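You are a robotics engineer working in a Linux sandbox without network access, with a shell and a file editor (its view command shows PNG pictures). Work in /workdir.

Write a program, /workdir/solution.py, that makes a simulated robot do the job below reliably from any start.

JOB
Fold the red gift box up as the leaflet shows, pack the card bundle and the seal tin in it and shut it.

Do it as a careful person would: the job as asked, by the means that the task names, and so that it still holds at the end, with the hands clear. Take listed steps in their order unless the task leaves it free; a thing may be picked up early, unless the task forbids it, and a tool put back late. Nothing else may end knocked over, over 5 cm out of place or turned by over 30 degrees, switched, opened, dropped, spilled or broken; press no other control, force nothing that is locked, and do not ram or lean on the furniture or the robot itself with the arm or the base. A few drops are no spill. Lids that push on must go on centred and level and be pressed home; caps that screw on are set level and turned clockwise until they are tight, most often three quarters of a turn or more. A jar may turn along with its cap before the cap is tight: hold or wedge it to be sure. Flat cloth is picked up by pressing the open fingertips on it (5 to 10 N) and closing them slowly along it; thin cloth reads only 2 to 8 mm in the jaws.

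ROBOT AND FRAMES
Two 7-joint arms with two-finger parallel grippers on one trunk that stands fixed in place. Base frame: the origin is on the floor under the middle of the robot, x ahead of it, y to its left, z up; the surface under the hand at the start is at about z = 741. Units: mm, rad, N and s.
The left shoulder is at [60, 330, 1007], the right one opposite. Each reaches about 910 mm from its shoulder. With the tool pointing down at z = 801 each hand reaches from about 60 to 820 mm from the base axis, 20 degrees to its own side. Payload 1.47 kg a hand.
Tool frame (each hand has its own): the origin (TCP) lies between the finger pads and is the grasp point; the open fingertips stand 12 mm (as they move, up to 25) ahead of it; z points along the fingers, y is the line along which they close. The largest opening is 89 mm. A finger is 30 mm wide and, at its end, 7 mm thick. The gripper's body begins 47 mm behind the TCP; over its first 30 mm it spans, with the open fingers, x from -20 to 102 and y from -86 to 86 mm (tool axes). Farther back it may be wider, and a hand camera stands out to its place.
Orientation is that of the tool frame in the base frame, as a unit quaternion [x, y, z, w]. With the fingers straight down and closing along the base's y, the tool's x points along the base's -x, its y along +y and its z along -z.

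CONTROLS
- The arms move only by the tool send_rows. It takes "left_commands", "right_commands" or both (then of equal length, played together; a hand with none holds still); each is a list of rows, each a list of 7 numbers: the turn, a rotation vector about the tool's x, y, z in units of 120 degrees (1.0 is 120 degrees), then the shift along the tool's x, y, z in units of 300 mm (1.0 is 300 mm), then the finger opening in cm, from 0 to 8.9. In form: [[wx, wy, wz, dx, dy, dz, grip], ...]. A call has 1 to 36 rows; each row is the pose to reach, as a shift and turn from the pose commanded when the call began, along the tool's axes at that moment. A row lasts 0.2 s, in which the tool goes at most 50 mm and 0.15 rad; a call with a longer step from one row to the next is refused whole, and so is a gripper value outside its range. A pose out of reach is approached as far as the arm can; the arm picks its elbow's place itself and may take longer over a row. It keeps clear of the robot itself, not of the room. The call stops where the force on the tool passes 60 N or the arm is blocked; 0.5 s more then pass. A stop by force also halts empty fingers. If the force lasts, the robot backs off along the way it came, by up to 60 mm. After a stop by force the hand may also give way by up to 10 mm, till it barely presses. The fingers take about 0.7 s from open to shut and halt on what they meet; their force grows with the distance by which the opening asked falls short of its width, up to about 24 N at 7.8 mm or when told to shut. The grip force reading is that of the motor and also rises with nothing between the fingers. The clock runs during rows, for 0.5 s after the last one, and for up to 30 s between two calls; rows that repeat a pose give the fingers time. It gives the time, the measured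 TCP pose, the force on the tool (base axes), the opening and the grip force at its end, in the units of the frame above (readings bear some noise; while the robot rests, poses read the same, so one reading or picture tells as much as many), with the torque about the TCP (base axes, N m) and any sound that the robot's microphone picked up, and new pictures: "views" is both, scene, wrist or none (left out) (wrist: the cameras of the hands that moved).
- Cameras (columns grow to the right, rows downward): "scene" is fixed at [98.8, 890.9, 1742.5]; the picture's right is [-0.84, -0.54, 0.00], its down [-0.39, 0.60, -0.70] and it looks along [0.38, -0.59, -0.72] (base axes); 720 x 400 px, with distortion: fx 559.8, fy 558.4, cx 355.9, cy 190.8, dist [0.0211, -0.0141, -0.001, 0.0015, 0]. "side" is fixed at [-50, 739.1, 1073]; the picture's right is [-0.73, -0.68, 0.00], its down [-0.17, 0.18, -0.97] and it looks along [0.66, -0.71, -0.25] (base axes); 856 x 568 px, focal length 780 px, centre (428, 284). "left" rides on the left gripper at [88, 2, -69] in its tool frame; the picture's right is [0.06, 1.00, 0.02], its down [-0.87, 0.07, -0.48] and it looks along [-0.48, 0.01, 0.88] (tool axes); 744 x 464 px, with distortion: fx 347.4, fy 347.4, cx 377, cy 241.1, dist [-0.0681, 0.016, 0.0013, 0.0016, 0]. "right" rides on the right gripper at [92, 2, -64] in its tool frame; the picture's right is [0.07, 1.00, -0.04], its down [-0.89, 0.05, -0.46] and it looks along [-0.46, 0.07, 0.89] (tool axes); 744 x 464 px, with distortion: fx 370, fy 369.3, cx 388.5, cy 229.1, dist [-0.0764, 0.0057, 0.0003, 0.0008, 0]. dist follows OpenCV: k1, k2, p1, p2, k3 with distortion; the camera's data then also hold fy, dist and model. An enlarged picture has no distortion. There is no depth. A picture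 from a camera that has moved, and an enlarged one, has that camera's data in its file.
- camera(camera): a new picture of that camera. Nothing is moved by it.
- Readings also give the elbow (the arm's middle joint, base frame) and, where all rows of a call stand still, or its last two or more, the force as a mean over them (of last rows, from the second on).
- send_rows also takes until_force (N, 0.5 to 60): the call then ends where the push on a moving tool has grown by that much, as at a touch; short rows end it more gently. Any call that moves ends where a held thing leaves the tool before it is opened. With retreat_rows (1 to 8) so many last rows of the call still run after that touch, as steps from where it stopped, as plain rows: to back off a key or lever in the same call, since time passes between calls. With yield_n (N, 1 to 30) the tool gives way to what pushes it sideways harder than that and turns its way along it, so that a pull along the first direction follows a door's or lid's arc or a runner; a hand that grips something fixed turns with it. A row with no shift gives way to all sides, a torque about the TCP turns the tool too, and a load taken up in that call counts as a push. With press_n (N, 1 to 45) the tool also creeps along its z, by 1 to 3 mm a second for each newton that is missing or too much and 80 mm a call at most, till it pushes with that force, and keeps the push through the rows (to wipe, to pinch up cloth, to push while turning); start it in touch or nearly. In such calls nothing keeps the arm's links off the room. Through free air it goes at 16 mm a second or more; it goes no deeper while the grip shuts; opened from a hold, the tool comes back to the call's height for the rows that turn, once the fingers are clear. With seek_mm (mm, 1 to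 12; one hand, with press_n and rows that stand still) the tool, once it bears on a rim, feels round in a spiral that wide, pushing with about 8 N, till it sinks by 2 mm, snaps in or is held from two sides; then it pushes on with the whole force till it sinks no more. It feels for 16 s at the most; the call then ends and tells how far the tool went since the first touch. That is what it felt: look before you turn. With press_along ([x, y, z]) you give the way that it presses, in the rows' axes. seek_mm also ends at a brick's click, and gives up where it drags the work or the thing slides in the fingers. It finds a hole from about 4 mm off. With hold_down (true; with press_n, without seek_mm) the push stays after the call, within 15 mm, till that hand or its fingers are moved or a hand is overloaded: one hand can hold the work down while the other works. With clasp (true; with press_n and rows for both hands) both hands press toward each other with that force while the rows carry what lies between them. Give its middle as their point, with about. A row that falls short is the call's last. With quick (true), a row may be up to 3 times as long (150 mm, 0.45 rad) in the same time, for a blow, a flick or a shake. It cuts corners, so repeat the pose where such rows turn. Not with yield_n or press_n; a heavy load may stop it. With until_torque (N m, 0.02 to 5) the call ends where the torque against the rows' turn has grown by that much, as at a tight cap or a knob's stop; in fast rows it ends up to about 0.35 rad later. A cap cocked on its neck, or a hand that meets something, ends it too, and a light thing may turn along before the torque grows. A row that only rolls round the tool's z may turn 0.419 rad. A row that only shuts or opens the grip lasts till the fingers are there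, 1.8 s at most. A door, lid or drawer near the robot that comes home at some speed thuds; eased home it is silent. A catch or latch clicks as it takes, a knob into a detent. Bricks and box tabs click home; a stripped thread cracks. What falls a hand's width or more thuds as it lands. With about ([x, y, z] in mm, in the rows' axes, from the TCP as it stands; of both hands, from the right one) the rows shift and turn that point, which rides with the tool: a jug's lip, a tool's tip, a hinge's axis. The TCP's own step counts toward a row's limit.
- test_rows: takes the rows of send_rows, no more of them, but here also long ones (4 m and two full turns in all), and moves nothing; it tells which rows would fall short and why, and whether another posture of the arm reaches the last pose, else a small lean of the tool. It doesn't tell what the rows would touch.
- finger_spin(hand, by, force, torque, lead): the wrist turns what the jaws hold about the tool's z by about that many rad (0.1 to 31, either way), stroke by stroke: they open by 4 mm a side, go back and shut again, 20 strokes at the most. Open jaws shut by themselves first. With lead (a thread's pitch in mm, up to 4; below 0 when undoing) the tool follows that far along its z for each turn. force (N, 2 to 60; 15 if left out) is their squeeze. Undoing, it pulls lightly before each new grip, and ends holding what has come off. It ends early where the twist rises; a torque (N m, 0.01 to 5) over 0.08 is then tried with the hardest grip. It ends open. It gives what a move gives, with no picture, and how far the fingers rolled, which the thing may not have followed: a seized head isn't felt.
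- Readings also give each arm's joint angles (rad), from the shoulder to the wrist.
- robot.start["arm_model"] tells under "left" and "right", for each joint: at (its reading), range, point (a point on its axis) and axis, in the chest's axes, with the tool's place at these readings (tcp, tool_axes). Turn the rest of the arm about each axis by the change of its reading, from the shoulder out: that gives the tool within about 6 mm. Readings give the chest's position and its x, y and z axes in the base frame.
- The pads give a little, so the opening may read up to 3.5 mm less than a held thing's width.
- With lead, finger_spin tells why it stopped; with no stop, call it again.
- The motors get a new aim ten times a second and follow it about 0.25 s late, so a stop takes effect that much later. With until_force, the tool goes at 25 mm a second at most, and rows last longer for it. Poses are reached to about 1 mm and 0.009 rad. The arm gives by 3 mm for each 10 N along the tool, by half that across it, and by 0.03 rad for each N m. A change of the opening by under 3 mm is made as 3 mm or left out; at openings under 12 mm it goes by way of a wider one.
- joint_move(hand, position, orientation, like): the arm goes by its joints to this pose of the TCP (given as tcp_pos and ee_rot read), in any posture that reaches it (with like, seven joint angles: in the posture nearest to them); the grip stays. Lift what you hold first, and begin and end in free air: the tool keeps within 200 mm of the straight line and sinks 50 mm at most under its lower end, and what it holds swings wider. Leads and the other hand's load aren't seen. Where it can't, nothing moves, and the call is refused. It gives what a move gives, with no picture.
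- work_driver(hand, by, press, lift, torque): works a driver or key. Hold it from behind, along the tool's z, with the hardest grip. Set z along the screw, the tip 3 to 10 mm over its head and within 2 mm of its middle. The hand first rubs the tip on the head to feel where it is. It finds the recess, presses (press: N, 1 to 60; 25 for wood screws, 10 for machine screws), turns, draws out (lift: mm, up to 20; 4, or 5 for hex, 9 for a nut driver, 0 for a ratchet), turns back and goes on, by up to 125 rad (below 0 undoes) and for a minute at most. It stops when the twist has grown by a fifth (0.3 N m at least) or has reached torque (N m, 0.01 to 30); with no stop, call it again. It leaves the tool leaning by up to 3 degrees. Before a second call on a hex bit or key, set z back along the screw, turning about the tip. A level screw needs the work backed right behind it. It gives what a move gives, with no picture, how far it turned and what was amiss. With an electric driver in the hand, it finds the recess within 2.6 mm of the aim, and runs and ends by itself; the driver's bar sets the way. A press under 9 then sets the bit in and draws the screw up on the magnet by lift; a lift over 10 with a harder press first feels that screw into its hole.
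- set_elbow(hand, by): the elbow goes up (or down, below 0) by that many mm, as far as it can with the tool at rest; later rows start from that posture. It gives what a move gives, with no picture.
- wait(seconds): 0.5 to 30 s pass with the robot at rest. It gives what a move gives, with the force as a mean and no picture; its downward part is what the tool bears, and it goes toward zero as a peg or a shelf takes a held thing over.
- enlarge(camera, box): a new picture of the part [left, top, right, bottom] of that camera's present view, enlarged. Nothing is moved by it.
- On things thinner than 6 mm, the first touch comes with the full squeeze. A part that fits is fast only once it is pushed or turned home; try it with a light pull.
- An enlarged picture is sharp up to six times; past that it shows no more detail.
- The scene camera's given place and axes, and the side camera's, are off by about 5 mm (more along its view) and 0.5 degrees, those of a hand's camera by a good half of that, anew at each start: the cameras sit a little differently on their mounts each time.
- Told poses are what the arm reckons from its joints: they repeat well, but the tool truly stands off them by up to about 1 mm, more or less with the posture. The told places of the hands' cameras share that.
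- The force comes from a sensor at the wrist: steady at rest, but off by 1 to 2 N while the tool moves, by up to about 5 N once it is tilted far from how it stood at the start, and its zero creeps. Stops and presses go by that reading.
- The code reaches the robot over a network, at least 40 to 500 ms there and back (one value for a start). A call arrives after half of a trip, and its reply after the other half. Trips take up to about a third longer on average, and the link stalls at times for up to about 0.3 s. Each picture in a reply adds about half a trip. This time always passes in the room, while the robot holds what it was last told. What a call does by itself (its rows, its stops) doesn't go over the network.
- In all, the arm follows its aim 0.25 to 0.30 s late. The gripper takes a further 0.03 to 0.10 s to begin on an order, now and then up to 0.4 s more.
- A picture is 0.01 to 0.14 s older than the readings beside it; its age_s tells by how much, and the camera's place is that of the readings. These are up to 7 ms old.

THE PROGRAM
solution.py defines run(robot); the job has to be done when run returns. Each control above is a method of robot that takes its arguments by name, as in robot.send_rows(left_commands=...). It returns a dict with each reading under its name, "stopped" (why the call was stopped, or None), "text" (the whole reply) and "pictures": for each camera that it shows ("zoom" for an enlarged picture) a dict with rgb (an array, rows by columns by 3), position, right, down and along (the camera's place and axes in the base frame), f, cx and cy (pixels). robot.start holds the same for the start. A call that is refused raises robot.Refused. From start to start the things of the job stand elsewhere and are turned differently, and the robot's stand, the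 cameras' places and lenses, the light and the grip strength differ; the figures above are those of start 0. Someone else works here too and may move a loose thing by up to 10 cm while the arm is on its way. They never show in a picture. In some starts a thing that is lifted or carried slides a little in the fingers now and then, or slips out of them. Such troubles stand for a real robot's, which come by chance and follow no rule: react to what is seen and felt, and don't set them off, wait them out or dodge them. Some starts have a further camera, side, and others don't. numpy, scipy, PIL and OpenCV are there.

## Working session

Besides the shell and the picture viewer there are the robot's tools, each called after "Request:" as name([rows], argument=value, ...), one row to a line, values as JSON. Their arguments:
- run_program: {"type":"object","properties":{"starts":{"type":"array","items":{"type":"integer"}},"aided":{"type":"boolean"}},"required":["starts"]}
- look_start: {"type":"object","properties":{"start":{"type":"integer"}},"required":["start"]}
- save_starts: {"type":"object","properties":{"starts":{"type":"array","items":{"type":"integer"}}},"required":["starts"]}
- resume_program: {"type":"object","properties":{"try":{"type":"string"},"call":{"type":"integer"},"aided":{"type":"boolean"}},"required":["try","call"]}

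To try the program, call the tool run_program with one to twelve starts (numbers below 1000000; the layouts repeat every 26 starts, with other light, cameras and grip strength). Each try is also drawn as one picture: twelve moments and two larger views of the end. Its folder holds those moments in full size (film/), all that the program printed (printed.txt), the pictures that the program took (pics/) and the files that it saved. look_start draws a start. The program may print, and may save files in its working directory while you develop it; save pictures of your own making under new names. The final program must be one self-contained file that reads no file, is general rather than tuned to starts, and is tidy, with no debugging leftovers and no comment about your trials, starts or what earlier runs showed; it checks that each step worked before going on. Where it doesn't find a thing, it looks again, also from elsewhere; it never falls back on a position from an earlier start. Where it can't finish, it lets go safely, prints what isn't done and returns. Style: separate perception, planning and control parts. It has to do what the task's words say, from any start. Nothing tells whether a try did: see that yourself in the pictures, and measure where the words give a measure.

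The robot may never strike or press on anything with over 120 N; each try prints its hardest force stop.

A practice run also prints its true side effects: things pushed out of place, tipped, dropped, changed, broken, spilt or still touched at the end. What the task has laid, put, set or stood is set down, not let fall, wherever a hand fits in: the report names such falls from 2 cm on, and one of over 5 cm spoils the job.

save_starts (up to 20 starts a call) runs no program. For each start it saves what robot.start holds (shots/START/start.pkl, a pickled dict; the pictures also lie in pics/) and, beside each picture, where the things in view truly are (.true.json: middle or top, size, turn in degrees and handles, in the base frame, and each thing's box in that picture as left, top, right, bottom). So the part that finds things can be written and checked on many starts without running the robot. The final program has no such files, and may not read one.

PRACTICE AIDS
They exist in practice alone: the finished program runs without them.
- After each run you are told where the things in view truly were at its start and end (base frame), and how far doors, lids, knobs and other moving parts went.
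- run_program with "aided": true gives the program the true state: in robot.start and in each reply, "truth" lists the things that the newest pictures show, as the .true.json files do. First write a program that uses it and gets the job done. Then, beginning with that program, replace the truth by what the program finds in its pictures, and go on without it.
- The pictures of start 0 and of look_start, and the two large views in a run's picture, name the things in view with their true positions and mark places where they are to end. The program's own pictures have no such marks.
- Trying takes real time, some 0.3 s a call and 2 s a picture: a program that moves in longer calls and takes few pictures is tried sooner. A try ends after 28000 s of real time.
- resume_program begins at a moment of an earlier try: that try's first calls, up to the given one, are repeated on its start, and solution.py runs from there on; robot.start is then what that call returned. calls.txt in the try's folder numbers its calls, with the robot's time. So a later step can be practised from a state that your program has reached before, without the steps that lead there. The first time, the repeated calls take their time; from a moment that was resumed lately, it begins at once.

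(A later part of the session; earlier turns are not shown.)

View /tmp/m.png

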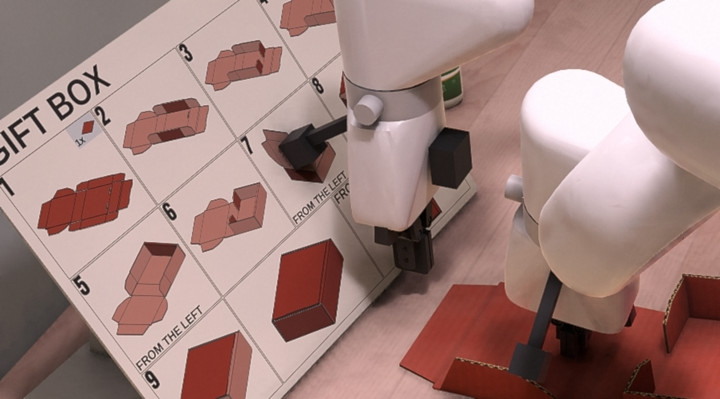

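```bash
cd /workdir && wc -l src/*.py && cat src/c_plan.py
```

```text
  160 src/a_common.py
  301 src/b_vision.py
  294 src/c_plan.py
  172 src/d_control.py
  625 src/e_job.py
 1552 total
# ---------------------------------------------------------------------------- planning

Pose = namedtuple('Pose', 'position axes opening')
Flap = namedtuple('Flap', 'crease way length yaw by_side', defaults=(0, False))
SHOULDER = np.array([60.0, 330.0])
EASY_REACH = 695


def upright(hand, tip, heading, opening):
    """Fingers down. The camera is toward the robot at heading 0, inward at 90, outward at 270."""
    return Pose(np.asarray(tip, float) + Z * tip_length(opening),
                turn(Z, SIGN[hand] * heading) @ DOWN, opening)


def shifted(pose, shift):
    return pose._replace(position=pose.position + shift)


def clearance(pose, points):
    """The least distance between the hand and the points."""
    local = ((points - pose.position) @ pose.axes)[:, None]
    blocks = hand_blocks(pose.opening)
    return np.linalg.norm(local - np.clip(local, blocks[:, 0], blocks[:, 1]), axis=2).min()


def footprint(item):
    """Points round the item's top, in the base frame."""
    outline = item_pattern(item.name)[0] * item.width
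    return item.top + outline @ turn(Z, item.yaw)[:, :2].T


def lane_half_width(carton):
    """The flat blank, with room for the fingers at its sides."""
    return carton.W / 2 + carton.H + 46


def free_lane(carton, items):
    """The y near the robot's middle at which the blank's lane is as clear of the items as can be."""
    half, low, high = lane_half_width(carton), -45, 45
    for item in items:
        ys = footprint(item)[:, 1]
        if carton.from_base(item.top)[1] > 0:
            high = min(high, ys.min() - half)
        else:
            low = max(low, ys.max() + half)
    return np.clip(np.clip(0, low, high) if low < high else (low + high) / 2, -45, 45)


def way_out_of_lane(carton, lane, item, margin):
    """The shift in y that takes an item out of the lane by a margin; zero if it lies that far out."""
    ys = footprint(item)[:, 1] - lane
    side = np.sign(ys.mean())
    return side * max(0, lane_half_width(carton) + margin - (side * ys).min())


def choose_grasp(hand, item, obstacles):
    """The heading and opening that keep the hand clearest, with its camera best away from the robot."""
    if item.name == 'seal tin':
        headings = np.arange(90, 271, 15)
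    else:
        headings = [h for h in SIGN[hand] * item.yaw % 180 + np.array([0, 180]) if h < 285]

    def merit(grasp):
        room = clearance(upright(hand, item.top - Z * 11, *grasp), obstacles)
        return min(room, 20) - abs(grasp[0] - 200) / 100 + grasp[1] / 20

    return max(product(headings, item.width + np.array([10, 18, 28])), key=merit)


class Planner:
    """Paths of one hand in the carton's frame, with y and turns mirrored for the right hand.

    Unturned, the fingers point down and close along x, with the camera on the hand's own side.
    """

    def __init__(self, carton, hand):
        self.carton, self.sign = carton, SIGN[hand]
        self.w, self.d, self.h = carton.W / 2, carton.D / 2, carton.H

    def way(self, vector):
        return self.carton.axes @ (np.asarray(vector, float) * (1, self.sign, 1))

    def at(self, point, opening=0, spot=(0, 0), lean=0, pitch=0, yaw=0):
        """The pose that puts a spot of the fingertips' plane on a point."""
        k = self.sign
        frame = self.carton.axes @ turn(Z, k * yaw) @ turn(Y, pitch) @ turn(X, -k * lean)
        to_tcp = frame @ (-spot[0], -k * spot[1], tip_length(opening))
        return Pose(self.carton.origin + self.way(point) + to_tcp, frame @ turn(Z, -90 * k) @ DOWN, opening)

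    def lookout(self, x):
        pose = self.at((x, 74, 225))
        return shifted(pose, X * (np.clip(pose.position[0], 340, 660) - pose.position[0]))

    def aside(self, yaw=0):
        """Out of the other hand's way, and far enough from the shoulder to turn with the elbow in."""
        pose = self.at((0, 190, 235), yaw=yaw)
        return shifted(pose, X * (500 - pose.position[0]))

    def hold(self, x, y=None, pitch=0):
        """On a flat panel, leaning outward to leave room for the other hand."""
        return self.at((x, y or self.w - 27, CARD), spot=(0, PAD_HALF_WIDTH), lean=15, pitch=pitch)

    def by_inner_wall(self, out, z):
        """The shut fingers' narrow side faces the side edge of the flat inner wall."""
        return self.at((-self.d - .73 * self.w - 15, self.w - 4.3 + out, z), spot=(0, -PAD_HALF_WIDTH))

    def side(self):
        return Flap((0, self.w), Y, self.h)

    def whole_front(self):
        """It is taken by its side edge, as its three creases would bow under a push on its end."""
        return Flap((-self.d, self.w - 4.5), -X, 2 * self.h - 12, by_side=True)

    def wing(self):
        crease = self.d + self.h + .62 * self.carton.lid_length, self.w - 4.5
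        return Flap(crease, Y, self.carton.flap)

    def tuck(self):
        crease = self.d + self.h + self.carton.lid_length, 38
        return Flap(crease, X, self.carton.flap, yaw=-90)

    def edge_normal(self, flap, angle):
        c, s = cos_sin(angle)
        return self.way(Y if flap.by_side else flap.way * c + Z * s)

    def beside(self, flap, out, height):
        """The shut fingers' narrow side faces the flap's edge, so far out from the crease."""
        point = np.array([*flap.crease, height]) + flap.way * out
        return self.at(point, spot=(PAD_THICKNESS * flap.by_side, -PAD_HALF_WIDTH), yaw=flap.yaw)

    def on_edge(self, flap, angle):
        c, s = cos_sin(angle)
        return self.beside(flap, flap.length * c + 1.5 * s, 1.5 + flap.length * s - 1.5 * c)

    def fold(self, flap, angle):
        """From under a flap that stands a little open to the given angle, and the way back."""
        lap = 10
        radius = flap.length - lap

        def under(a):
            c, s = cos_sin(a)
            return self.beside(flap, flap.length * c + 1.5 * s - 5, max(1.8, 1.5 + flap.length * s - lap))

        def over(a, r):
            c, s = cos_sin(a)
            return self.beside(flap, r * c - s, 1.5 + r * s - .5 * c)

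        there = [self.beside(flap, flap.length + 7, z) for z in (12, 5, 1.8)]
        there += [under(a) for a in np.linspace(8, 85, 12)]
        there += [over(a, radius) for a in np.linspace(95, angle, int(angle - 95) // 12 + 2)]
        back = [over(a, radius) for a in np.linspace(angle, .4 * angle, 7)]
        return there, back + [over(.4 * angle, flap.length + 25)]

    def ear(self, end, angle):
        """Round the outside of the front (-1) or back (1) ear, and the way back."""
        def behind(a, z):
            c, s = cos_sin(a)
            stand_off = 1.5 + max(PAD_HALF_WIDTH * abs(c) + PAD_THICKNESS * abs(s), 8 * abs(c) + 13.2 * abs(s))
            return self.at((end * (self.d - 3.3 + 35 * c + stand_off * s), self.w - 35 * s + stand_off * c, z), lean=3)

        there = [behind(-35, 75), behind(-35, 20)] + [behind(a, 10) for a in np.linspace(-15, angle, 14)]
        return there, [behind(a, 10) for a in np.linspace(angle, 50, 8)] + [behind(50, 75)]

    def astride(self, z, outer, inner):
        """The pads' faces stand so far behind the front crease; the hand leans off the other one."""
        return self.at((-self.d + (outer + inner) / 2, self.w - 20, z), max(0, inner - outer),
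                       spot=(0, PAD_HALF_WIDTH), lean=11)

    def roll(self):
        """Two paths for the backs of the shut fingers: till the inner wall lies over the ears, and on down."""
        def backs(x, z):
            return self.astride(z, x - PAD_THICKNESS, x - PAD_THICKNESS)

        def rising(a):
            c, s = cos_sin(a)
            return backs(-(2 * self.h + 6) * c - 9.5, (2 * self.h + 6) * s - np.interp(a, (40, 85), (16, 12)))

        def rolling(a):
            c, s = cos_sin(a)
            radius, off = self.h - np.interp(a, (95, 180), (12, 3)), 1.5 + max(0, 7.4 * s + 8 * c)
            return backs(-radius * c - off * s, self.h + 6 + radius * s - off * c)

        return ([rising(a) for a in np.linspace(18, 85, 14)] + [rolling(a) for a in np.linspace(95, 180, 12)],
                [self.dip(a, shut=True) for a in range(0, 26, 5)])

    def stand_front_up(self):
        """Replaces the roll once the wall is curled: one finger holds it upright, the other pins the bottom."""
        path = [self.astride(*place) for place in ((18, -48, 38), (18, -25, 50), (18, -3, 62), (8, -3, 62),
                                                   (CARD, -3, 62), (CARD - 4, -3, 62))]
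        return path, path[-1:]

    def dip(self, angle, shut=False):
        """A fingertip takes the inner wall below the level; if open, the other one backs the front wall."""
        (c, s), radius = cos_sin(angle), self.h - 19
        x, z = RIM + radius * c + 1.5 * s, self.h + 1.5 - radius * s - 2 * c
        if shut:
            return self.astride(z - 3, x + PAD_THICKNESS - 2, x + PAD_THICKNESS - 2)
        return self.astride(z, np.interp(angle, (15, 35), (-9, -1.5)), x)

    def straddle(self, z):
        """Opens at a height, and takes the front wall and the slanting inner wall near the floor."""
        return ([self.astride(z, -10, 44)] * 3 + [self.astride(5.5, *faces) for faces in (
            (-10, 44), (-10, 44), (-5, 39), (-2, 34), (-2, 29), (-2, 29))])

    def squeeze(self):
        return ([self.astride(z, -1.5, inner) for z, inner in ((5.5, 25), (6, 21), (7, 17), (8, 13))]
                + [self.astride(z, RIM / 2, RIM / 2) for z in (8, 8, 8, 8, 5)])

    def unstraddle(self, inner, height=6):
        return [self.astride(z, -18, inner) for z in (height, height, height, self.h + 25)]

    def on_rim(self):
        """As near the middle as the other hand, astride of the wall, allows."""
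        return self.at((-self.d + RIM / 2 + 1, max(32, 113 - self.w), self.h + CARD),
                       spot=(0, PAD_HALF_WIDTH), lean=11)

    def pinch(self, z, opening):
        return self.at((-self.d + RIM / 2, 0, z), opening)

    def tilt_tray(self, z, angle):
        """The pinched front wall goes up round the bottom's back edge."""
        (c, s), x = cos_sin(angle), RIM / 2 - 2 * self.d
        return self.at((self.d + x * c + z * s, 0, z * c - x * s + 1), pitch=angle)

    def scoop(self, edge, angle, out=0):
        """The slanted shut fingers carry the lid's edge at y = edge round the back crease."""
        c, s = cos_sin(angle)
        radius = self.h + .64 * self.carton.lid_length
        return self.at((self.d + radius * c + 1.5 * s + 12, edge - 12 + out, max(19, radius * s - 27)),
                       pitch=-43, yaw=-90)

    def on_open_lid(self, angle):
        c, s = cos_sin(angle)
        radius = self.h + .7 * self.carton.lid_length
        return self.at((self.d + radius * c - 1.5 * s, self.w - 30, 1.5 + radius * s + 1.5 * c),
                       spot=(PAD_THICKNESS, PAD_HALF_WIDTH), lean=15)

    def before_front(self, x, z, lean=35):
        """Both fingertips point at the front wall from the robot's side; x counts from its crease."""
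        return self.at((x - self.d, 0, z), 76, (0, -PAD_HALF_WIDTH), lean=lean, yaw=-270)

    def on_front_edge(self, lap):
        """The slanted ends of both fingertips lie on the rim's outer edge, and reach so far over it."""
        c, s = cos_sin(35)
        return self.before_front(lap * c, self.h + CARD + lap * s)

    @property
    def lid_span(self):
        return min(80, self.carton.lid_length - 45)

    def lid_angle(self, gap):
        """The lid's angle at which the hanging tuck flap ends so far above the rim."""
        return np.degrees(np.arccos((self.carton.flap + gap) / self.carton.lid_length))

    def raise_lid(self, angle):
        """Three paths: to behind the lid, up till it leans forward, and on to the angle, where the fingers spread."""
        length, bend = self.carton.lid_length, self.carton['lid']
        radius = self.lid_span + 2 * PAD_THICKNESS + 5

        def front(x, z, opening=0, pitch=0, lean=0):
            for_reach = np.interp(self.carton.x + x, (670, 730), (0, 28))
            return self.at((x, 0, z), opening, (-opening / 2 - PAD_THICKNESS, 0), max(lean, for_reach), pitch)

        def behind_end(wall):
            (c, s), (lc, ls) = cos_sin(wall), cos_sin(wall + bend)
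            lap = np.interp(wall + bend, (55, 89), (13, length - radius))
            return self.d + self.h * c + length * lc + 8, 1.5 + self.h * s + length * ls - lap

        def on_lid(a, opening=0, pitch=0):
            c, s = cos_sin(a)
            return front(self.d - radius * s + 1.5 * c - 1.5 + max(0, 7.4 * c - 8 * s),
                         1.5 + self.h + radius * c + 1.5 * s, opening, pitch)

        walls = np.linspace(min(self.carton['back wall'], 89 - bend), 89 - bend, 10)
        end_x, end_z = behind_end(walls[0])
        approach = [front(end_x + 25, end_z + rise, lean=lean) for rise, lean in ((55, 18), (0, 10))]
        up = [front(*behind_end(a)) for a in walls] + [on_lid(a) for a in np.linspace(8, 46, 8)]
        over = [on_lid(a) for a in np.linspace(46, angle, 4)]
        over += [on_lid(angle, self.lid_span * u, (90 - angle) * u) for u in np.linspace(0, 1, 11)]
        return approach, up, over

    def across_lid(self, angle):
        """One fingertip at the lid's crease keeps the back wall up; the other bears on the lid."""
        c, s = cos_sin(angle)
        return self.at((self.d - 5 * s - 1.5, 0, 1.5 + self.h + 5 * c + 1.5 * s), self.lid_span,
                       (self.lid_span / 2 + PAD_THICKNESS, 0), pitch=91 - angle)

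    def on_tuck(self, lid, tuck):
        (c, s), (tc, ts) = cos_sin(lid), cos_sin(lid + tuck)
        length, radius = self.carton.lid_length, self.carton.flap - 16
        return self.before_front(2 * self.d - length * s - radius * ts + 1.5 * tc,
                                 1.5 + self.h + length * c + radius * tc + 1.5 * ts, lean=30)
```

```bash
cd /workdir && cat src/e_job.py | head -420
```

```text
# ---------------------------------------------------------------------------- the job

ITEMS = ('card bundle', 'seal tin')
OVERVIEW_HEIGHT = ROUGH_TABLE_HEIGHT + 280
GRASP_DEPTH = 13
TUCK_GAP = 14
TRIES = 5

# place gives the x at which the carton has to be; creases are the angles that the action should leave.
Step = namedtuple('Step', 'name action done place creases lookout', defaults=(None, {}, 150))


class Job:
    """The leaflet's steps, the packing and the shutting; each is checked, and tried again if need be."""

    def __init__(self, robot):
        self.robot, self.arms = robot, Arms(robot)
        self.mounts = {hand: np.zeros(6) for hand in HANDS}
        self.carton = None
        self.items = {}
        self.table_front = self.table_back = self.lane = None
        self.taken_at = {}
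        self.front_curled = self.lid_tried = False

    def plan(self, hand):
        return Planner(self.carton, hand)

    @property
    def near_hand(self):
        return 'left' if self.carton.y > 0 else 'right'

    # Looking

    def look(self, hand, middle):
        view = View({**self.arms.reply, **self.robot.camera(camera=hand)}, hand)
        view.mount(self.mounts[hand])
        view.learn_colours(middle)
        return view

    def look_from(self, paths, middle):
        self.arms.travel(paths)
        return [self.look(hand, middle) for hand in paths]

    def way_up(self, hand, height=None):
        """Off whatever the hand presses on, and straight up till it is clear of the carton."""
        pose = self.arms.at_rest(hand)
        if height is None:
            height = self.carton.edge_points()[:, 2].max() + 20
        rise = max(0, height + tip_length(pose.opening) - pose.position[2])
        return [pose, shifted(pose, Z * min(rise, 6)), shifted(pose, Z * rise)]

    def survey(self, expected, lookout):
        """Lifts both hands and measures the carton, with the creases that have just been worked."""
        carton = self.carton = self.carton.but(expected)
        for x in (lookout, -40, 190, 60):
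            views = self.look_from({hand: self.way_up(hand) + [self.plan(hand).lookout(x)] for hand in HANDS},
                                   carton.origin)
            found = track(carton, views, expected)
            if found:
                self.carton = found
                return
        raise Failure('the box is not to be seen as expected')

    def confirm_place(self, hand):
        """Fails if the carton has been moved since the last survey."""
        seen = fit_area(self.carton, [self.look(hand, self.carton.origin)], dict(x=16, y=16, yaw=6), 2)
        if np.linalg.norm(seen.origin - self.carton.origin) > 9 or abs(seen.yaw - self.carton.yaw) > 4:
            raise Failure('the box has moved')

    def overview(self, x, y, heading):
        return self.look_from({hand: [upright(hand, (x, SIGN[hand] * y, OVERVIEW_HEIGHT), heading, 89)]
                               for hand in HANDS}, np.array([500, 0, ROUGH_TABLE_HEIGHT]))

    def measure_blank(self, offset):
        """Finds the blank, the items and the cameras' mounting errors from four sides; feels for the table."""
        arms = self.arms
        arms.travel({hand: self.way_up(hand, OVERVIEW_HEIGHT) for hand in HANDS})
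        for hand in filter(arms.is_wound, HANDS):
            arms.take_usual_posture(hand, upright(hand, (450, SIGN[hand] * 190, OVERVIEW_HEIGHT + 40), 0, 89))
        views = self.overview(380 + offset, 110, 0)
        item_views = self.overview(480 + offset, 200, 90)
        views += self.overview(590, 130 + offset, 180)
        carton = find_blank(views)
        if not carton:
            raise Failure('no flat blank is to be seen')
        views += self.overview(np.clip(carton.x + 50, 400, 580), 80, 270)
        spreads = dict(x=30, y=30, yaw=10, W=15, D=10, H=5)
        self.carton, share = fit_edges(carton, views, dict(spreads, z=15), self.mounts)
        if share < .7:
            raise Failure('the views of the blank disagree')
        self.feel_table()
        self.carton, _ = fit_edges(self.carton, views, spreads, self.mounts)
        xs = self.carton.edge_points()[:, 0]
        self.table_front, self.table_back = xs.min(), xs.max()
        for name, view in product(ITEMS, item_views + views[:4]):
            view.mount(self.mounts[view.hand])
            middle = np.array([self.carton.x, SIGN[view.hand] * 230, self.carton.z + ITEM_HEIGHT])
            best = self.items[name].score if name in self.items else 0
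            item = find_item(name, view, middle, 220) if best < .85 else None
            if item and item.score > best:
                self.items[name] = item
        self.lane = free_lane(self.carton, self.items.values())
        self.survey({}, 150)

    def feel_table(self):
        arms, hand = self.arms, self.near_hand
        touch = upright(hand, self.carton.origin + Z * CARD, 270, 0)
        aside = shifted(arms.aim[OTHER[hand]], -SIGN[hand] * Y * 90)
        arms.travel({hand: [shifted(touch, Z * 100), shifted(touch, Z * 12)], OTHER[hand]: [aside]})
        height = arms.feel(hand, touch, 12)
        if height is None:
            raise Failure('the table is not where it is seen')
        self.carton['z'] += height
        self.confirm_place(OTHER[hand])

    # Placing the carton

    def flat_place(self):
        """The x at which the blank lies wholly on the part of the table that it has shown to be free."""
        carton = self.carton
        front = carton.D / 2 + 2 * carton.H + RIM
        back = carton.D / 2 + carton.H + carton.lid_length + carton.flap
        return max(self.table_front + 3 + front, min(430, self.table_back - back))

    def lid_place(self):
        """The x at which the tuck flap is within reach; the light tray may overhang for that."""
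        plan = Planner(self.carton.but(dict(x=0, y=abs(self.lane), yaw=0)), 'left')
        x, y, _ = plan.beside(plan.tuck(), self.carton.flap + 8, 0).position
        farthest = SHOULDER[0] + np.sqrt(EASY_REACH ** 2 - (SHOULDER[1] - y) ** 2) - x
        return np.clip(farthest, self.table_front - 60 + plan.d, self.packing_place())

    def packing_place(self):
        """The x at which the table bears the front wall, even if the blank overhung it a little."""
        return max(435, self.table_front + 17 + self.carton.D / 2)

    def is_astray(self, x):
        return abs(self.carton.x - x) > 12 or abs(self.carton.y - self.lane) > 12 or abs(self.carton.yaw) > 6.5

    def bring_to(self, x):
        goal = self.carton.but(dict(x=x, y=self.lane, yaw=0))
        if self.carton['inner wall']:
            self.pinch_tray('left', 25)
            self.carton = goal
            self.arms.move({'left': [self.plan('left').pinch(25.5, 0)]}, step=10)
            self.release_tray('left')
        else:
            self.slide_blank(goal)

    def slide_blank(self, goal):
        """Two fingertips, just off the table, guide the blank by the edges of its inner wall."""
        carton, arms = self.carton, self.arms
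        shift, swing = goal.origin - carton.origin, np.clip(wrap(-carton.yaw), -70, 70)
        stages = [carton.moved(shift * u).but({'yaw': carton.yaw + swing * u}) for u in (0, *np.linspace(0, 1, 12))]

        def guiding(hand):
            floor = np.clip(arms.measured(hand).position[2] - self.plan(hand).by_inner_wall(0, 0).position[2], -1, 1)
            plans = [Planner(stage, hand) for stage in stages]
            return [arms.pushing(hand, plan.by_inner_wall(0, floor), plan.way(Y * -2.5)) for plan in plans]

        arms.travel({hand: [self.plan(hand).by_inner_wall(6, 110)] for hand in HANDS})
        self.confirm_place('left')
        arms.travel({hand: [self.plan(hand).by_inner_wall(6, 6)] for hand in HANDS})
        arms.move({hand: [self.plan(hand).by_inner_wall(6, -1)] for hand in HANDS}, step=3)
        arms.move({hand: guiding(hand) for hand in HANDS}, step=5)
        self.carton = stages[-1]
        arms.move({hand: [self.plan(hand).by_inner_wall(4, 1)] for hand in HANDS}, step=3)

    def pinch_tray(self, hand, z):
        arms, plan = self.arms, self.plan(hand)
        arms.travel({hand: [arms.aim[hand], plan.pinch(190, 30), plan.pinch(plan.h + 15, 30)],
                     OTHER[hand]: [self.plan(OTHER[hand]).lookout(140)]})
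        self.confirm_place(OTHER[hand])
        arms.move({hand: [plan.pinch(z, 30)] * 2 + [plan.pinch(z, 0)] * 2}, step=25)
        if not 5 < arms.measured(hand).opening < 14:
            raise Failure('the front wall is not between the fingers')

    def release_tray(self, hand):
        pose = self.arms.at_rest(hand)
        self.arms.move({hand: [pose] + [pose._replace(opening=30)] * 3 + [self.plan(hand).pinch(100, 30)]})

    # Folding

    def hold(self, hand, force, *place):
        """Pins a flat panel to the table, after a last look from the other hand."""
        arms, pose = self.arms, self.plan(hand).hold(*place)
        arms.travel({hand: [shifted(pose, Z * 150), shifted(pose, Z * 70)]})
        self.confirm_place(OTHER[hand])
        arms.travel({hand: [shifted(pose, Z * 8)]}, step=25)
        arms.move({hand: [pose, arms.pushing(hand, pose, -Z * force)]}, step=3)

    def prise(self, hand, flap, top, push):
        """Raises a flap off the table by the friction of a fingertip that is pressed on its edge."""
        arms = self.arms

        def bearing(angle, force, out=0, down=0):
            plan = Planner(self.carton.moved(Z * floor), hand)
            way = plan.edge_normal(flap, angle)
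            return arms.pushing(hand, shifted(plan.on_edge(flap, angle), way * out), -way * force - Z * down)

        floor, outward = 0, self.plan(hand).edge_normal(flap, 0)
        start = shifted(self.plan(hand).on_edge(flap, 0), outward * 8)
        arms.travel({hand: [shifted(start, Z * z) for z in (110, 60, 30)]})
        if arms.move({hand: [shifted(start, Z * 6)]}, step=5, until_force=6):
            self.survey({}, 150)
            for name in ITEMS:
                self.locate(name)
            self.make_room()
            raise Failure('something lay in the way of the fingers')
        for force in push + np.array([0, 2.5, 5]):
            arms.travel({hand: [shifted(start, Z * 4)]}, step=20)
            arms.move({hand: [bearing(0, 0, 5, 2), bearing(0, 0, 0, 2), bearing(0, force, 0, 2)]}, step=2.5)
            miss = arms.measured(hand).position - self.plan(hand).on_edge(flap, 0).position
            if arms.force(hand) @ outward < force / 4 or miss[2] > CARD + .7:
                raise Failure('the edge is not where it is seen')
            self.carton, floor = self.carton.moved(outward * (miss @ outward)), min(miss[2], 1)
            arms.move({hand: [bearing(top * u ** 1.5, force) for u in (0, *np.linspace(0, 1, top // 4))]})
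            held = arms.force(hand) @ self.plan(hand).edge_normal(flap, top) > 1.8
            arms.move({hand: [bearing(.8 * top, force), bearing(.6 * top, .6 * force), bearing(.5 * top, 0),
                              bearing(.5 * top, 0, 10)]}, step=15)
            if held:
                return
        raise Failure('the edge slips off the fingertip')

    def crease(self, hand, paths, seconds):
        """Holds a panel bent well past its angle for a while, since card springs back."""
        there, back = paths
        self.arms.move({hand: there})
        self.arms.wait(seconds)
        self.arms.move({hand: back})

    def fold_flap(self, hand, name, flap, angle, seconds):
        if self.carton[name] < 22:
            self.prise(hand, flap, 60, 15)
        else:
            self.arms.travel({hand: [self.plan(hand).beside(flap, flap.length + 7, 80)]})
        self.crease(hand, self.plan(hand).fold(flap, angle), seconds)

    def fold_side(self, hand):
        self.hold(OTHER[hand], 32, 0)
        self.fold_flap(hand, f'{hand} side', self.plan(hand).side(), 150, 8)

    def fold_ear(self, hand, end):
        self.hold(OTHER[hand], 14, -end * 8)
        self.crease(hand, self.plan(hand).ear(end, 157), 2)

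    def lift_front(self):
        hand = self.near_hand
        self.hold(OTHER[hand], 38, 40 - self.carton.D / 2, 30)
        self.prise(hand, self.plan(hand).whole_front(), 80, 12)

    def roll_front(self):
        """One hand rolls the inner wall over the ears; the other takes it down, till both straddle it."""
        arms, hand, other = self.arms, self.near_hand, OTHER[self.near_hand]
        plan, helper = self.plan(hand), self.plan(other)
        self.hold(hand, 20, plan.d - 15)
        roll, onward = helper.stand_front_up() if self.front_curled else helper.roll()
        arms.travel({other: [shifted(roll[0], Z * z) for z in (110, 70, 0)]})
        arms.move({other: roll})
        if arms.force(other)[2] < 1.2 and not self.front_curled:
            raise Failure('the front wall slipped off the fingers')
        arms.travel({hand: self.way_up(hand, self.carton.z + plan.h + 35)
                     + [shifted(plan.dip(0), Z * z) for z in (35, 35, 16)]})
        self.front_curled = True
        try:
            arms.move({hand: [plan.dip(a) for a in range(0, 66, 5)], other: onward}, step=5)
            arms.move({other: self.way_up(other, self.carton.z + plan.h + 22) + helper.straddle(plan.h + 14)}, step=15)
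            arms.move({hand: plan.straddle(.42 * plan.h + 3)}, step=15)
            self.lock_front(hand, other)
        except Failure:
            self.free_front()
            raise

    def free_front(self):
        """A wall that is not locked springs open, and would wedge between fingers that leave it no room."""
        for hand in HANDS:
            pose = self.arms.measured(hand)
            if pose.opening > 5:
                height = pose.position[2] - tip_length(pose.opening) - self.carton.z
                self.arms.move({hand: self.plan(hand).unstraddle(65, height)})
            else:
                self.arms.move({hand: self.way_up(hand, self.carton.z + 2 * self.carton.H + 20)})
        self.carton = self.carton.but({'front wall': 60, 'wall top': 45, 'inner wall': 75})

    def lock_front(self, hand, other):
        """The inner wall is squeezed upright; eased again under a push on the rim, its two tabs click home."""
        arms, plan, helper = self.arms, self.plan(hand), self.plan(other)
        rim, clicks = helper.on_rim(), arms.clicks
        arms.move({hand: plan.squeeze(), other: helper.squeeze()})
        if not 6 < arms.measured(hand).opening < 14:
            raise Failure('the front wall is not between the fingers')
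        arms.travel({other: helper.unstraddle(25) + [shifted(rim, Z * z) for z in (20, 20, 20, 10)]})
        arms.move({other: [rim, arms.pushing(other, rim, -Z * 22)]}, step=3)
        for again in range(TRIES):
            if again:
                arms.move({other: [arms.pushing(other, rim, -Z * (34 - 4 * again))]}, step=3)
                arms.move({hand: [plan.astride(6, RIM / 2, RIM / 2)] * 5})
            arms.move({hand: [plan.astride(6, -2.6, RIM + 2.6)] * 3})
            with suppress(Failure):  # A jolt may end this firm push; the clicks tell whether it was enough.
                arms.move({other: [arms.pushing(other, rim, -Z * 43)] * 6}, step=3)
            if arms.clicks >= clicks + 2:
                break
        else:
            raise Failure('the tabs are not heard to click home')
        arms.move({other: [rim, shifted(rim, Z * 8), helper.astride(plan.h + 25, 0, 0)]}, step=15)
        arms.move({hand: plan.unstraddle(25)})

    def raise_back(self, edge, angle):
        """Lifts the tray, sets it down with the lid on the other hand's fingers, and swings the lid up."""
        arms, hand, other = self.arms, 'left', 'right'
        self.pinch_tray(hand, 14)
        start = self.plan(hand)
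        self.carton = self.carton.but(dict(x=self.packing_place(), y=self.lane, yaw=0))
        plan, helper = self.plan(hand), self.plan(other)
        self.taken_at = {hand: plan.pinch(14, 0)}
        arms.move({hand: [start.pinch(15, 0), start.pinch(45, 0), plan.pinch(72, 0)]}, step=12)
        if not arms.is_holding(hand):
            raise Failure('the box slipped from the fingers')
        arms.travel({other: [helper.scoop(edge, 70, 40), helper.scoop(edge, 40, 28),
                             helper.scoop(edge, 21, 28), helper.scoop(edge, 21)]})
        arms.move({hand: [plan.pinch(12, 0)]}, step=5, until_force=10)
        self.taken_at = {}
        if not arms.is_holding(hand):
            arms.move({other: [helper.scoop(edge, 21, 28)]}, step=10)
            raise Failure('the box slipped from the fingers')
        self.crease(other, ([helper.scoop(edge, a) for a in np.linspace(21, angle, 14)],
                            [helper.scoop(edge, a) for a in np.linspace(angle, 30, 8)]
                            + [helper.scoop(edge, 30, 28), shifted(helper.scoop(edge, 50, 30), Z * 60)]), 1.5)
        self.release_tray(hand)
        self.press_rim(hand)

    def press_rim(self, hand):
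        """Seats the inner wall again, as a load on the pinched wall draws it up a little."""
        arms, plan = self.arms, self.plan(hand)
        rim = shifted(plan.pinch(plan.h + CARD, 0), plan.way(X * 2))
        arms.travel({hand: [shifted(rim, Z * z) for z in (25, 25, 25, 8)]})
        with suppress(Failure):
            arms.move({hand: [rim] + [arms.pushing(hand, rim, -Z * 40)] * 4}, step=3)
        arms.move({hand: [rim]}, step=3)

    def lay_lid_back(self):
        """Lays the lid on the table again, which backs it while its wings and flap are folded."""
        arms, hand = self.arms, self.near_hand
        plan = self.plan(hand)
        self.hold(OTHER[hand], 12, -10)
        arms.move({hand: [plan.on_open_lid(a) for a in (70, *np.linspace(55, 0, 12))]})
        self.crease(hand, ([arms.pushing(hand, plan.on_open_lid(0), -Z * 15)],
                           [plan.on_open_lid(a) for a in (0, 5, 10, 15, 25)]), 4)

    def fold_wing(self, hand):
        flap = self.plan(hand).wing()
        self.hold(OTHER[hand], 32, flap.crease[0])
        self.fold_flap(hand, f'{hand} lid wing', flap, 155, 4)

    def fold_tuck(self):
        """Creases the tuck flap only lightly: its spring is what holds the lid shut."""
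        hand = self.near_hand
        flap = self.plan(hand).tuck()
        self.arms.travel({hand: [self.plan(hand).lookout(270)]})
        self.mend_postures()
        self.hold(OTHER[hand], 34, flap.crease[0] - 93, 5, -8)
        self.fold_flap(hand, 'lid flap', flap, 108, .5)

    # Handling the items

    def seek(self, hand, name):
        """Looks for an item where it was last seen, and then all over the work area."""
        z = self.carton.z + ITEM_HEIGHT
        places = [self.items.pop(name).top] if name in self.items else []
        places += [np.array([x, SIGN[hand] * y, z]) for y in (230, 40) for x in (420, 580)]
        for heading, place in product((180, 270), places):
            tip = place + turn(Z, SIGN[hand] * heading) @ X * -25 + Z * 235
            tip[0] = min(tip[0], 660)
            view, = self.look_from({hand: self.way_up(hand) + [upright(hand, tip, heading, 89)]}, place)
            item = find_item(name, view, place, 170)
            if item:
                self.items[name] = item
                return item
        raise Failure(f'the {name} is not to be seen')

    def locate(self, name):
        """Seeks an item with the hand on its side of the carton, and gives both."""
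        side = self.items[name].top[1] - self.carton.y if name in self.items else self.berth(name)[1]
        hand, other = HANDS if side > 0 else HANDS[::-1]
        self.arms.travel({other: [self.plan(other).aside()]})
        return hand, self.seek(hand, name)

    def pick(self, name):
        """Takes an item by its sides, and gives the hand that holds it."""
        arms, (hand, item) = self.arms, self.locate(name)
        others = [footprint(thing) for thing in self.items.values() if thing.name != name]
        heading, opening = choose_grasp(hand, item, np.vstack([self.carton.edge_points(), *others]))
        view, = self.look_from({hand: [upright(hand, item.top + Z * z, heading, 89) for z in (170, 90)]}, item.top)
        close = find_item(name, view, item.top, 12, .55)
        if not close or np.linalg.norm(close.top - item.top) > 8:
            raise Failure(f'the {name} has moved')
        grasp = upright(hand, close.top - Z * GRASP_DEPTH, heading, close.width)._replace(opening=opening)
        arms.travel({hand: [shifted(grasp, Z * z) for z in (60, 60, 25)]}, step=20)
        if arms.move({hand: [grasp]}, step=5, until_force=5):
            raise Failure(f'the fingers do not get round the {name}')
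        arms.move({hand: [grasp._replace(opening=close.width - 15)]})
        if not arms.is_holding(hand) or arms.measured(hand).opening > close.width + 9:
            raise Failure(f'the {name} is not between the fingers')
        self.taken_at = {hand: arms.aim[hand]}
        return hand

    def set_down(self, hand, name, down):
        """Lowers a carried item by touch, lets go, and looks where it lies."""
        arms = self.arms
        if arms.is_holding(hand):
            arms.move({hand: [shifted(down, -Z * 4)]}, step=5, until_force=3)
        if not arms.is_holding(hand):
            raise Failure(f'the {name} slipped from the fingers')
        pose = arms.measured(hand)
        if pose.position[2] > down.position[2] + 12:
            raise Failure(f'the {name} does not go down into its place')
        self.taken_at = {}
        loose = pose._replace(opening=pose.opening + 7)
        arms.move({hand: [loose] * 3 + [shifted(loose, Z * (self.carton.H + 9))]}, step=25)
        top = down.position + Z * (GRASP_DEPTH - tip_length(pose.opening))
        self.items[name] = self.items[name]._replace(top=top)
```

```bash
cd /workdir && sed -n 420,640p src/e_job.py
```

```text
        self.items[name] = self.items[name]._replace(top=top)
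        self.seek(hand, name)

    def intruders(self):
        return [name for name, item in self.items.items() if way_out_of_lane(self.carton, self.lane, item, -5)]

    def make_room(self):
        """Sets items further aside that lie in the way of the folding."""
        for name in self.intruders():
            hand = self.pick(name)
            grip = self.arms.aim[hand]
            down = shifted(grip, Y * way_out_of_lane(self.carton, self.lane, self.items[name], 20))
            self.arms.travel({hand: [shifted(pose, Z * 10) for pose in (grip, down)]}, step=20)
            self.set_down(hand, name, down)

    def berth(self, name):
        """Where an item goes in the carton: clear of where the wings and the tuck flap come down."""
        w = self.carton.W / 2
        return np.array([4, w - 47 if name == 'card bundle' else -34, CARD])

    def pack(self, name):
        arms, carton = self.arms, self.carton
        hand = self.pick(name)
        grip, spot = arms.aim[hand], carton.to_base(self.berth(name))
        heading = (180 if name == 'card bundle' else 270) + SIGN[hand] * carton.yaw
        width, lift = arms.measured(hand).opening, Z * (carton.H + 9)
        down = upright(hand, spot + Z * (ITEM_HEIGHT - GRASP_DEPTH), heading, width)._replace(opening=grip.opening)
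        clear_of_lid = shifted(down, self.plan(hand).way(Y * 115))
        way = grip, grip._replace(axes=down.axes), clear_of_lid, down
        arms.travel({hand: [shifted(pose, lift) for pose in way]}, step=25)
        self.confirm_place(OTHER[hand])
        self.set_down(hand, name, down)

    def is_packed(self, name):
        """The item lies within the walls, clear of the lid's flaps and of the other item's berth."""
        if name not in self.items:
            return False
        w, d = self.carton.W / 2, self.carton.D / 2
        x, y, _ = self.carton.from_base(footprint(self.items[name])).T
        least = -9 if name == 'card bundle' else 7 - w
        return RIM + 5 - d < x.min() and x.max() < d and least < y.min() and y.max() < w - 7

    def settle_items(self):
        """A failed try at shutting may shake the items into the tuck flap's way; a tilt slides them back."""
        for angle in (36, 42, None):
            for name in ITEMS:
                self.locate(name)
            if all(map(self.is_packed, ITEMS)):
                return
            if not angle:
                raise Failure('the items lie in the way of the flaps')
            self.pinch_tray('left', 25)
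            self.arms.travel({'right': [self.plan('right').aside()]})
            path = [self.plan('left').tilt_tray(25, a) for a in np.linspace(0, angle, 14)]
            self.crease('left', (path, path[::-1]), 1)
            self.release_tray('left')
            self.survey({}, -30)

    # Shutting

    def shut(self):
        """One hand brings the lid over while the other steadies the box and then tucks the flap in."""
        arms, hand, other = self.arms, 'left', 'right'
        if self.lid_tried and self.carton['back wall'] + self.carton['lid'] < 90:
            self.settle_items()
        helper, beside = self.plan(other), self.plan(hand).at((120, 120, 225))
        round_about = [helper.aside(), helper.aside(-270),
                       helper.before_front(-50, 140), helper.before_front(-35, helper.h - 10)]
        arms.travel({other: round_about[:1], hand: [beside]})
        self.mend_postures()
        arms.travel({other: round_about[1:]})
        try:
            self.confirm_place(hand)
            self.lid_tried = True
            self.bring_lid_over(hand, other)
            self.tuck_in(hand, other)
        finally:
            arms.travel({other: round_about[::-1], hand: [self.way_up(hand, self.carton.z + 200)[-1], beside]})

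    def bring_lid_over(self, hand, other):
        """The rim is held down at first, as the push that bends the lid's crease could tip the box."""
        arms, plan, helper = self.arms, self.plan(hand), self.plan(other)
        approach, up, over = plan.raise_lid(plan.lid_angle(TUCK_GAP))
        rim = helper.on_front_edge(10)

        def push(path):
            if arms.move({hand: path}, until_force=14):
                raise Failure('the lid is caught')

        arms.travel({other: [helper.before_front(-25, plan.h + 25), shifted(rim, Z * 12)], hand: approach}, step=30)
        arms.move({other: [rim, arms.pushing(other, rim, -Z * 12)]}, step=3)
        push(up)
        arms.move({other: [shifted(helper.on_front_edge(lap), Z * 2) for lap in (10, -16)]
                   + [helper.before_front(x, plan.h - 10) for x in (-13, -3)]}, step=5)
        push(over)

    def tuck_in(self, hand, other):
        arms, plan, helper = self.arms, self.plan(hand), self.plan(other)
        ajar, entered = plan.lid_angle(TUCK_GAP), plan.lid_angle(-7)
        level = plan.h - 10

        def bearing(angle):
            return arms.pushing(hand, plan.across_lid(angle), -Z * 7)

        arms.move({hand: [bearing(ajar)]})
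        arms.move({other: [helper.before_front(-40, level), helper.before_front(-40, plan.h + 60)]
                   + [helper.on_tuck(ajar, a) for a in np.linspace(25, 178 - ajar, 10)]})
        angles = np.linspace(ajar, plan.lid_angle(-3), 5)
        arms.move({hand: [bearing(a) for a in (*angles, entered)], other: [helper.on_tuck(a, 178 - a) for a in angles]})
        arms.move({other: [helper.before_front(-25, plan.h + 18), helper.before_front(-25, level),
                           helper.before_front(-5, level)]})
        arms.move({hand: [bearing(a) for a in np.linspace(entered, 91, 8)]})
        arms.wait(4)
        arms.move({hand: [shifted(plan.across_lid(91), Z * z) for z in (0, 3, 6, 10, 40)]})

    # The whole

    def mend_postures(self):
        arms = self.arms
        for hand in filter(arms.is_flipped, HANDS):
            aim = arms.aim[hand]
            near = aim._replace(position=np.array([440, SIGN[hand] * 170, aim.position[2] + 30]))
            arms.travel({hand: [near]})
            arms.take_usual_posture(hand, near)
            arms.travel({hand: [aim]})

    def let_go(self):
        """Sets down what a hand carries where it was taken, and opens fingers that hold something."""
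        arms, taken_at, self.taken_at = self.arms, self.taken_at, {}
        for hand in filter(arms.is_holding, HANDS):
            if hand in taken_at:
                up = self.way_up(hand, self.carton.z + self.carton.H + 18)
                rise = up[-1].position[2] - taken_at[hand].position[2]
                arms.move({hand: up + [shifted(taken_at[hand], Z * rise)]}, step=25)
                arms.move({hand: [taken_at[hand]]}, step=5, until_force=4)
            pose = arms.measured(hand)
            arms.move({hand: [pose._replace(opening=pose.opening + 10)] * 3})

    def steps(self):
        def fold(name, action, place, angle, least, lookout=150, **more):
            return Step(f'the {name}', action, lambda: self.carton[name] > least, place, {name: angle, **more}, lookout)

        def ears(end, way):
            return [fold(f'{hand} {end} ear', partial(self.fold_ear, hand, way), self.flat_place, 85, 55)
                    for hand in HANDS]

        w = self.carton.W / 2
        return [
            Step('making room', self.make_room, lambda: not self.intruders()),
            *[fold(f'{hand} side', partial(self.fold_side, hand), self.flat_place, 85, 70) for hand in HANDS],
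            *ears('front', -1),
            fold('front wall', self.lift_front, self.flat_place, 35, 20),
            Step('the inner wall', self.roll_front,
                 lambda: self.carton['inner wall'] and self.carton['front wall'] > 78,
                 creases={'front wall': 90, 'wall top': 90, 'inner wall': 90}),
            *ears('back', 1),
            fold('back wall', partial(self.raise_back, w - 4.5 + self.carton.flap, 96), None, 40, 22, -30, lid=5),
            Step('laying the lid back', self.lay_lid_back, lambda: self.carton['back wall'] + self.carton['lid'] < 20,
                 self.packing_place, {'back wall': 10, 'lid': 0}, -30),
            *[fold(f'{hand} lid wing', partial(self.fold_wing, hand), self.lid_place, 88, 75, -10) for hand in HANDS],
            fold('lid flap', self.fold_tuck, self.lid_place, 52, 38, 250),
            fold('back wall', partial(self.raise_back, w - 3, 100), None, 40, 28, -30, lid=5),
            *[Step(f'packing the {name}', partial(self.pack, name), partial(self.is_packed, name),
                   self.packing_place, lookout=-30) for name in ITEMS],
            Step('shutting the lid', self.shut, lambda: min(self.carton['lid'], self.carton['back wall']) > 78,
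                 self.packing_place, {'back wall': 90, 'lid': 90, 'lid flap': 90})]

    def find_work(self):
        for offset in (0, 50, 25):
            try:
                return self.measure_blank(offset)
            except Failure as failure:
                print(f'Looking again: {failure}')
        raise Failure('the blank is not found')

    def carry_out(self, step):
        for _ in range(TRIES):
            if step.done():
                return
            expected = {name: self.carton[name] for name in step.creases}
            try:
                self.mend_postures()
                if step.place and self.is_astray(step.place()):
                    self.bring_to(step.place())
                else:
                    step.action()
                    expected = step.creases
            except Failure as failure:
                print(f'{step.name.capitalize()}: {failure}')
                self.let_go()
            self.survey(expected, step.lookout)
        if not step.done():
            raise Failure(f'{step.name} does not succeed')


def run(robot):
    job, undone = Job(robot), ['folding', 'packing', 'shutting']
    try:
        job.find_work()
        steps = job.steps()
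        for i, step in enumerate(steps):
            undone = [later.name for later in steps[i:]]
            job.carry_out(step)
        print('The box is folded, packed and shut.')
    except Failure as failure:
        print(f'Stopped, as {failure}. Not done: {", ".join(undone)}.')
```

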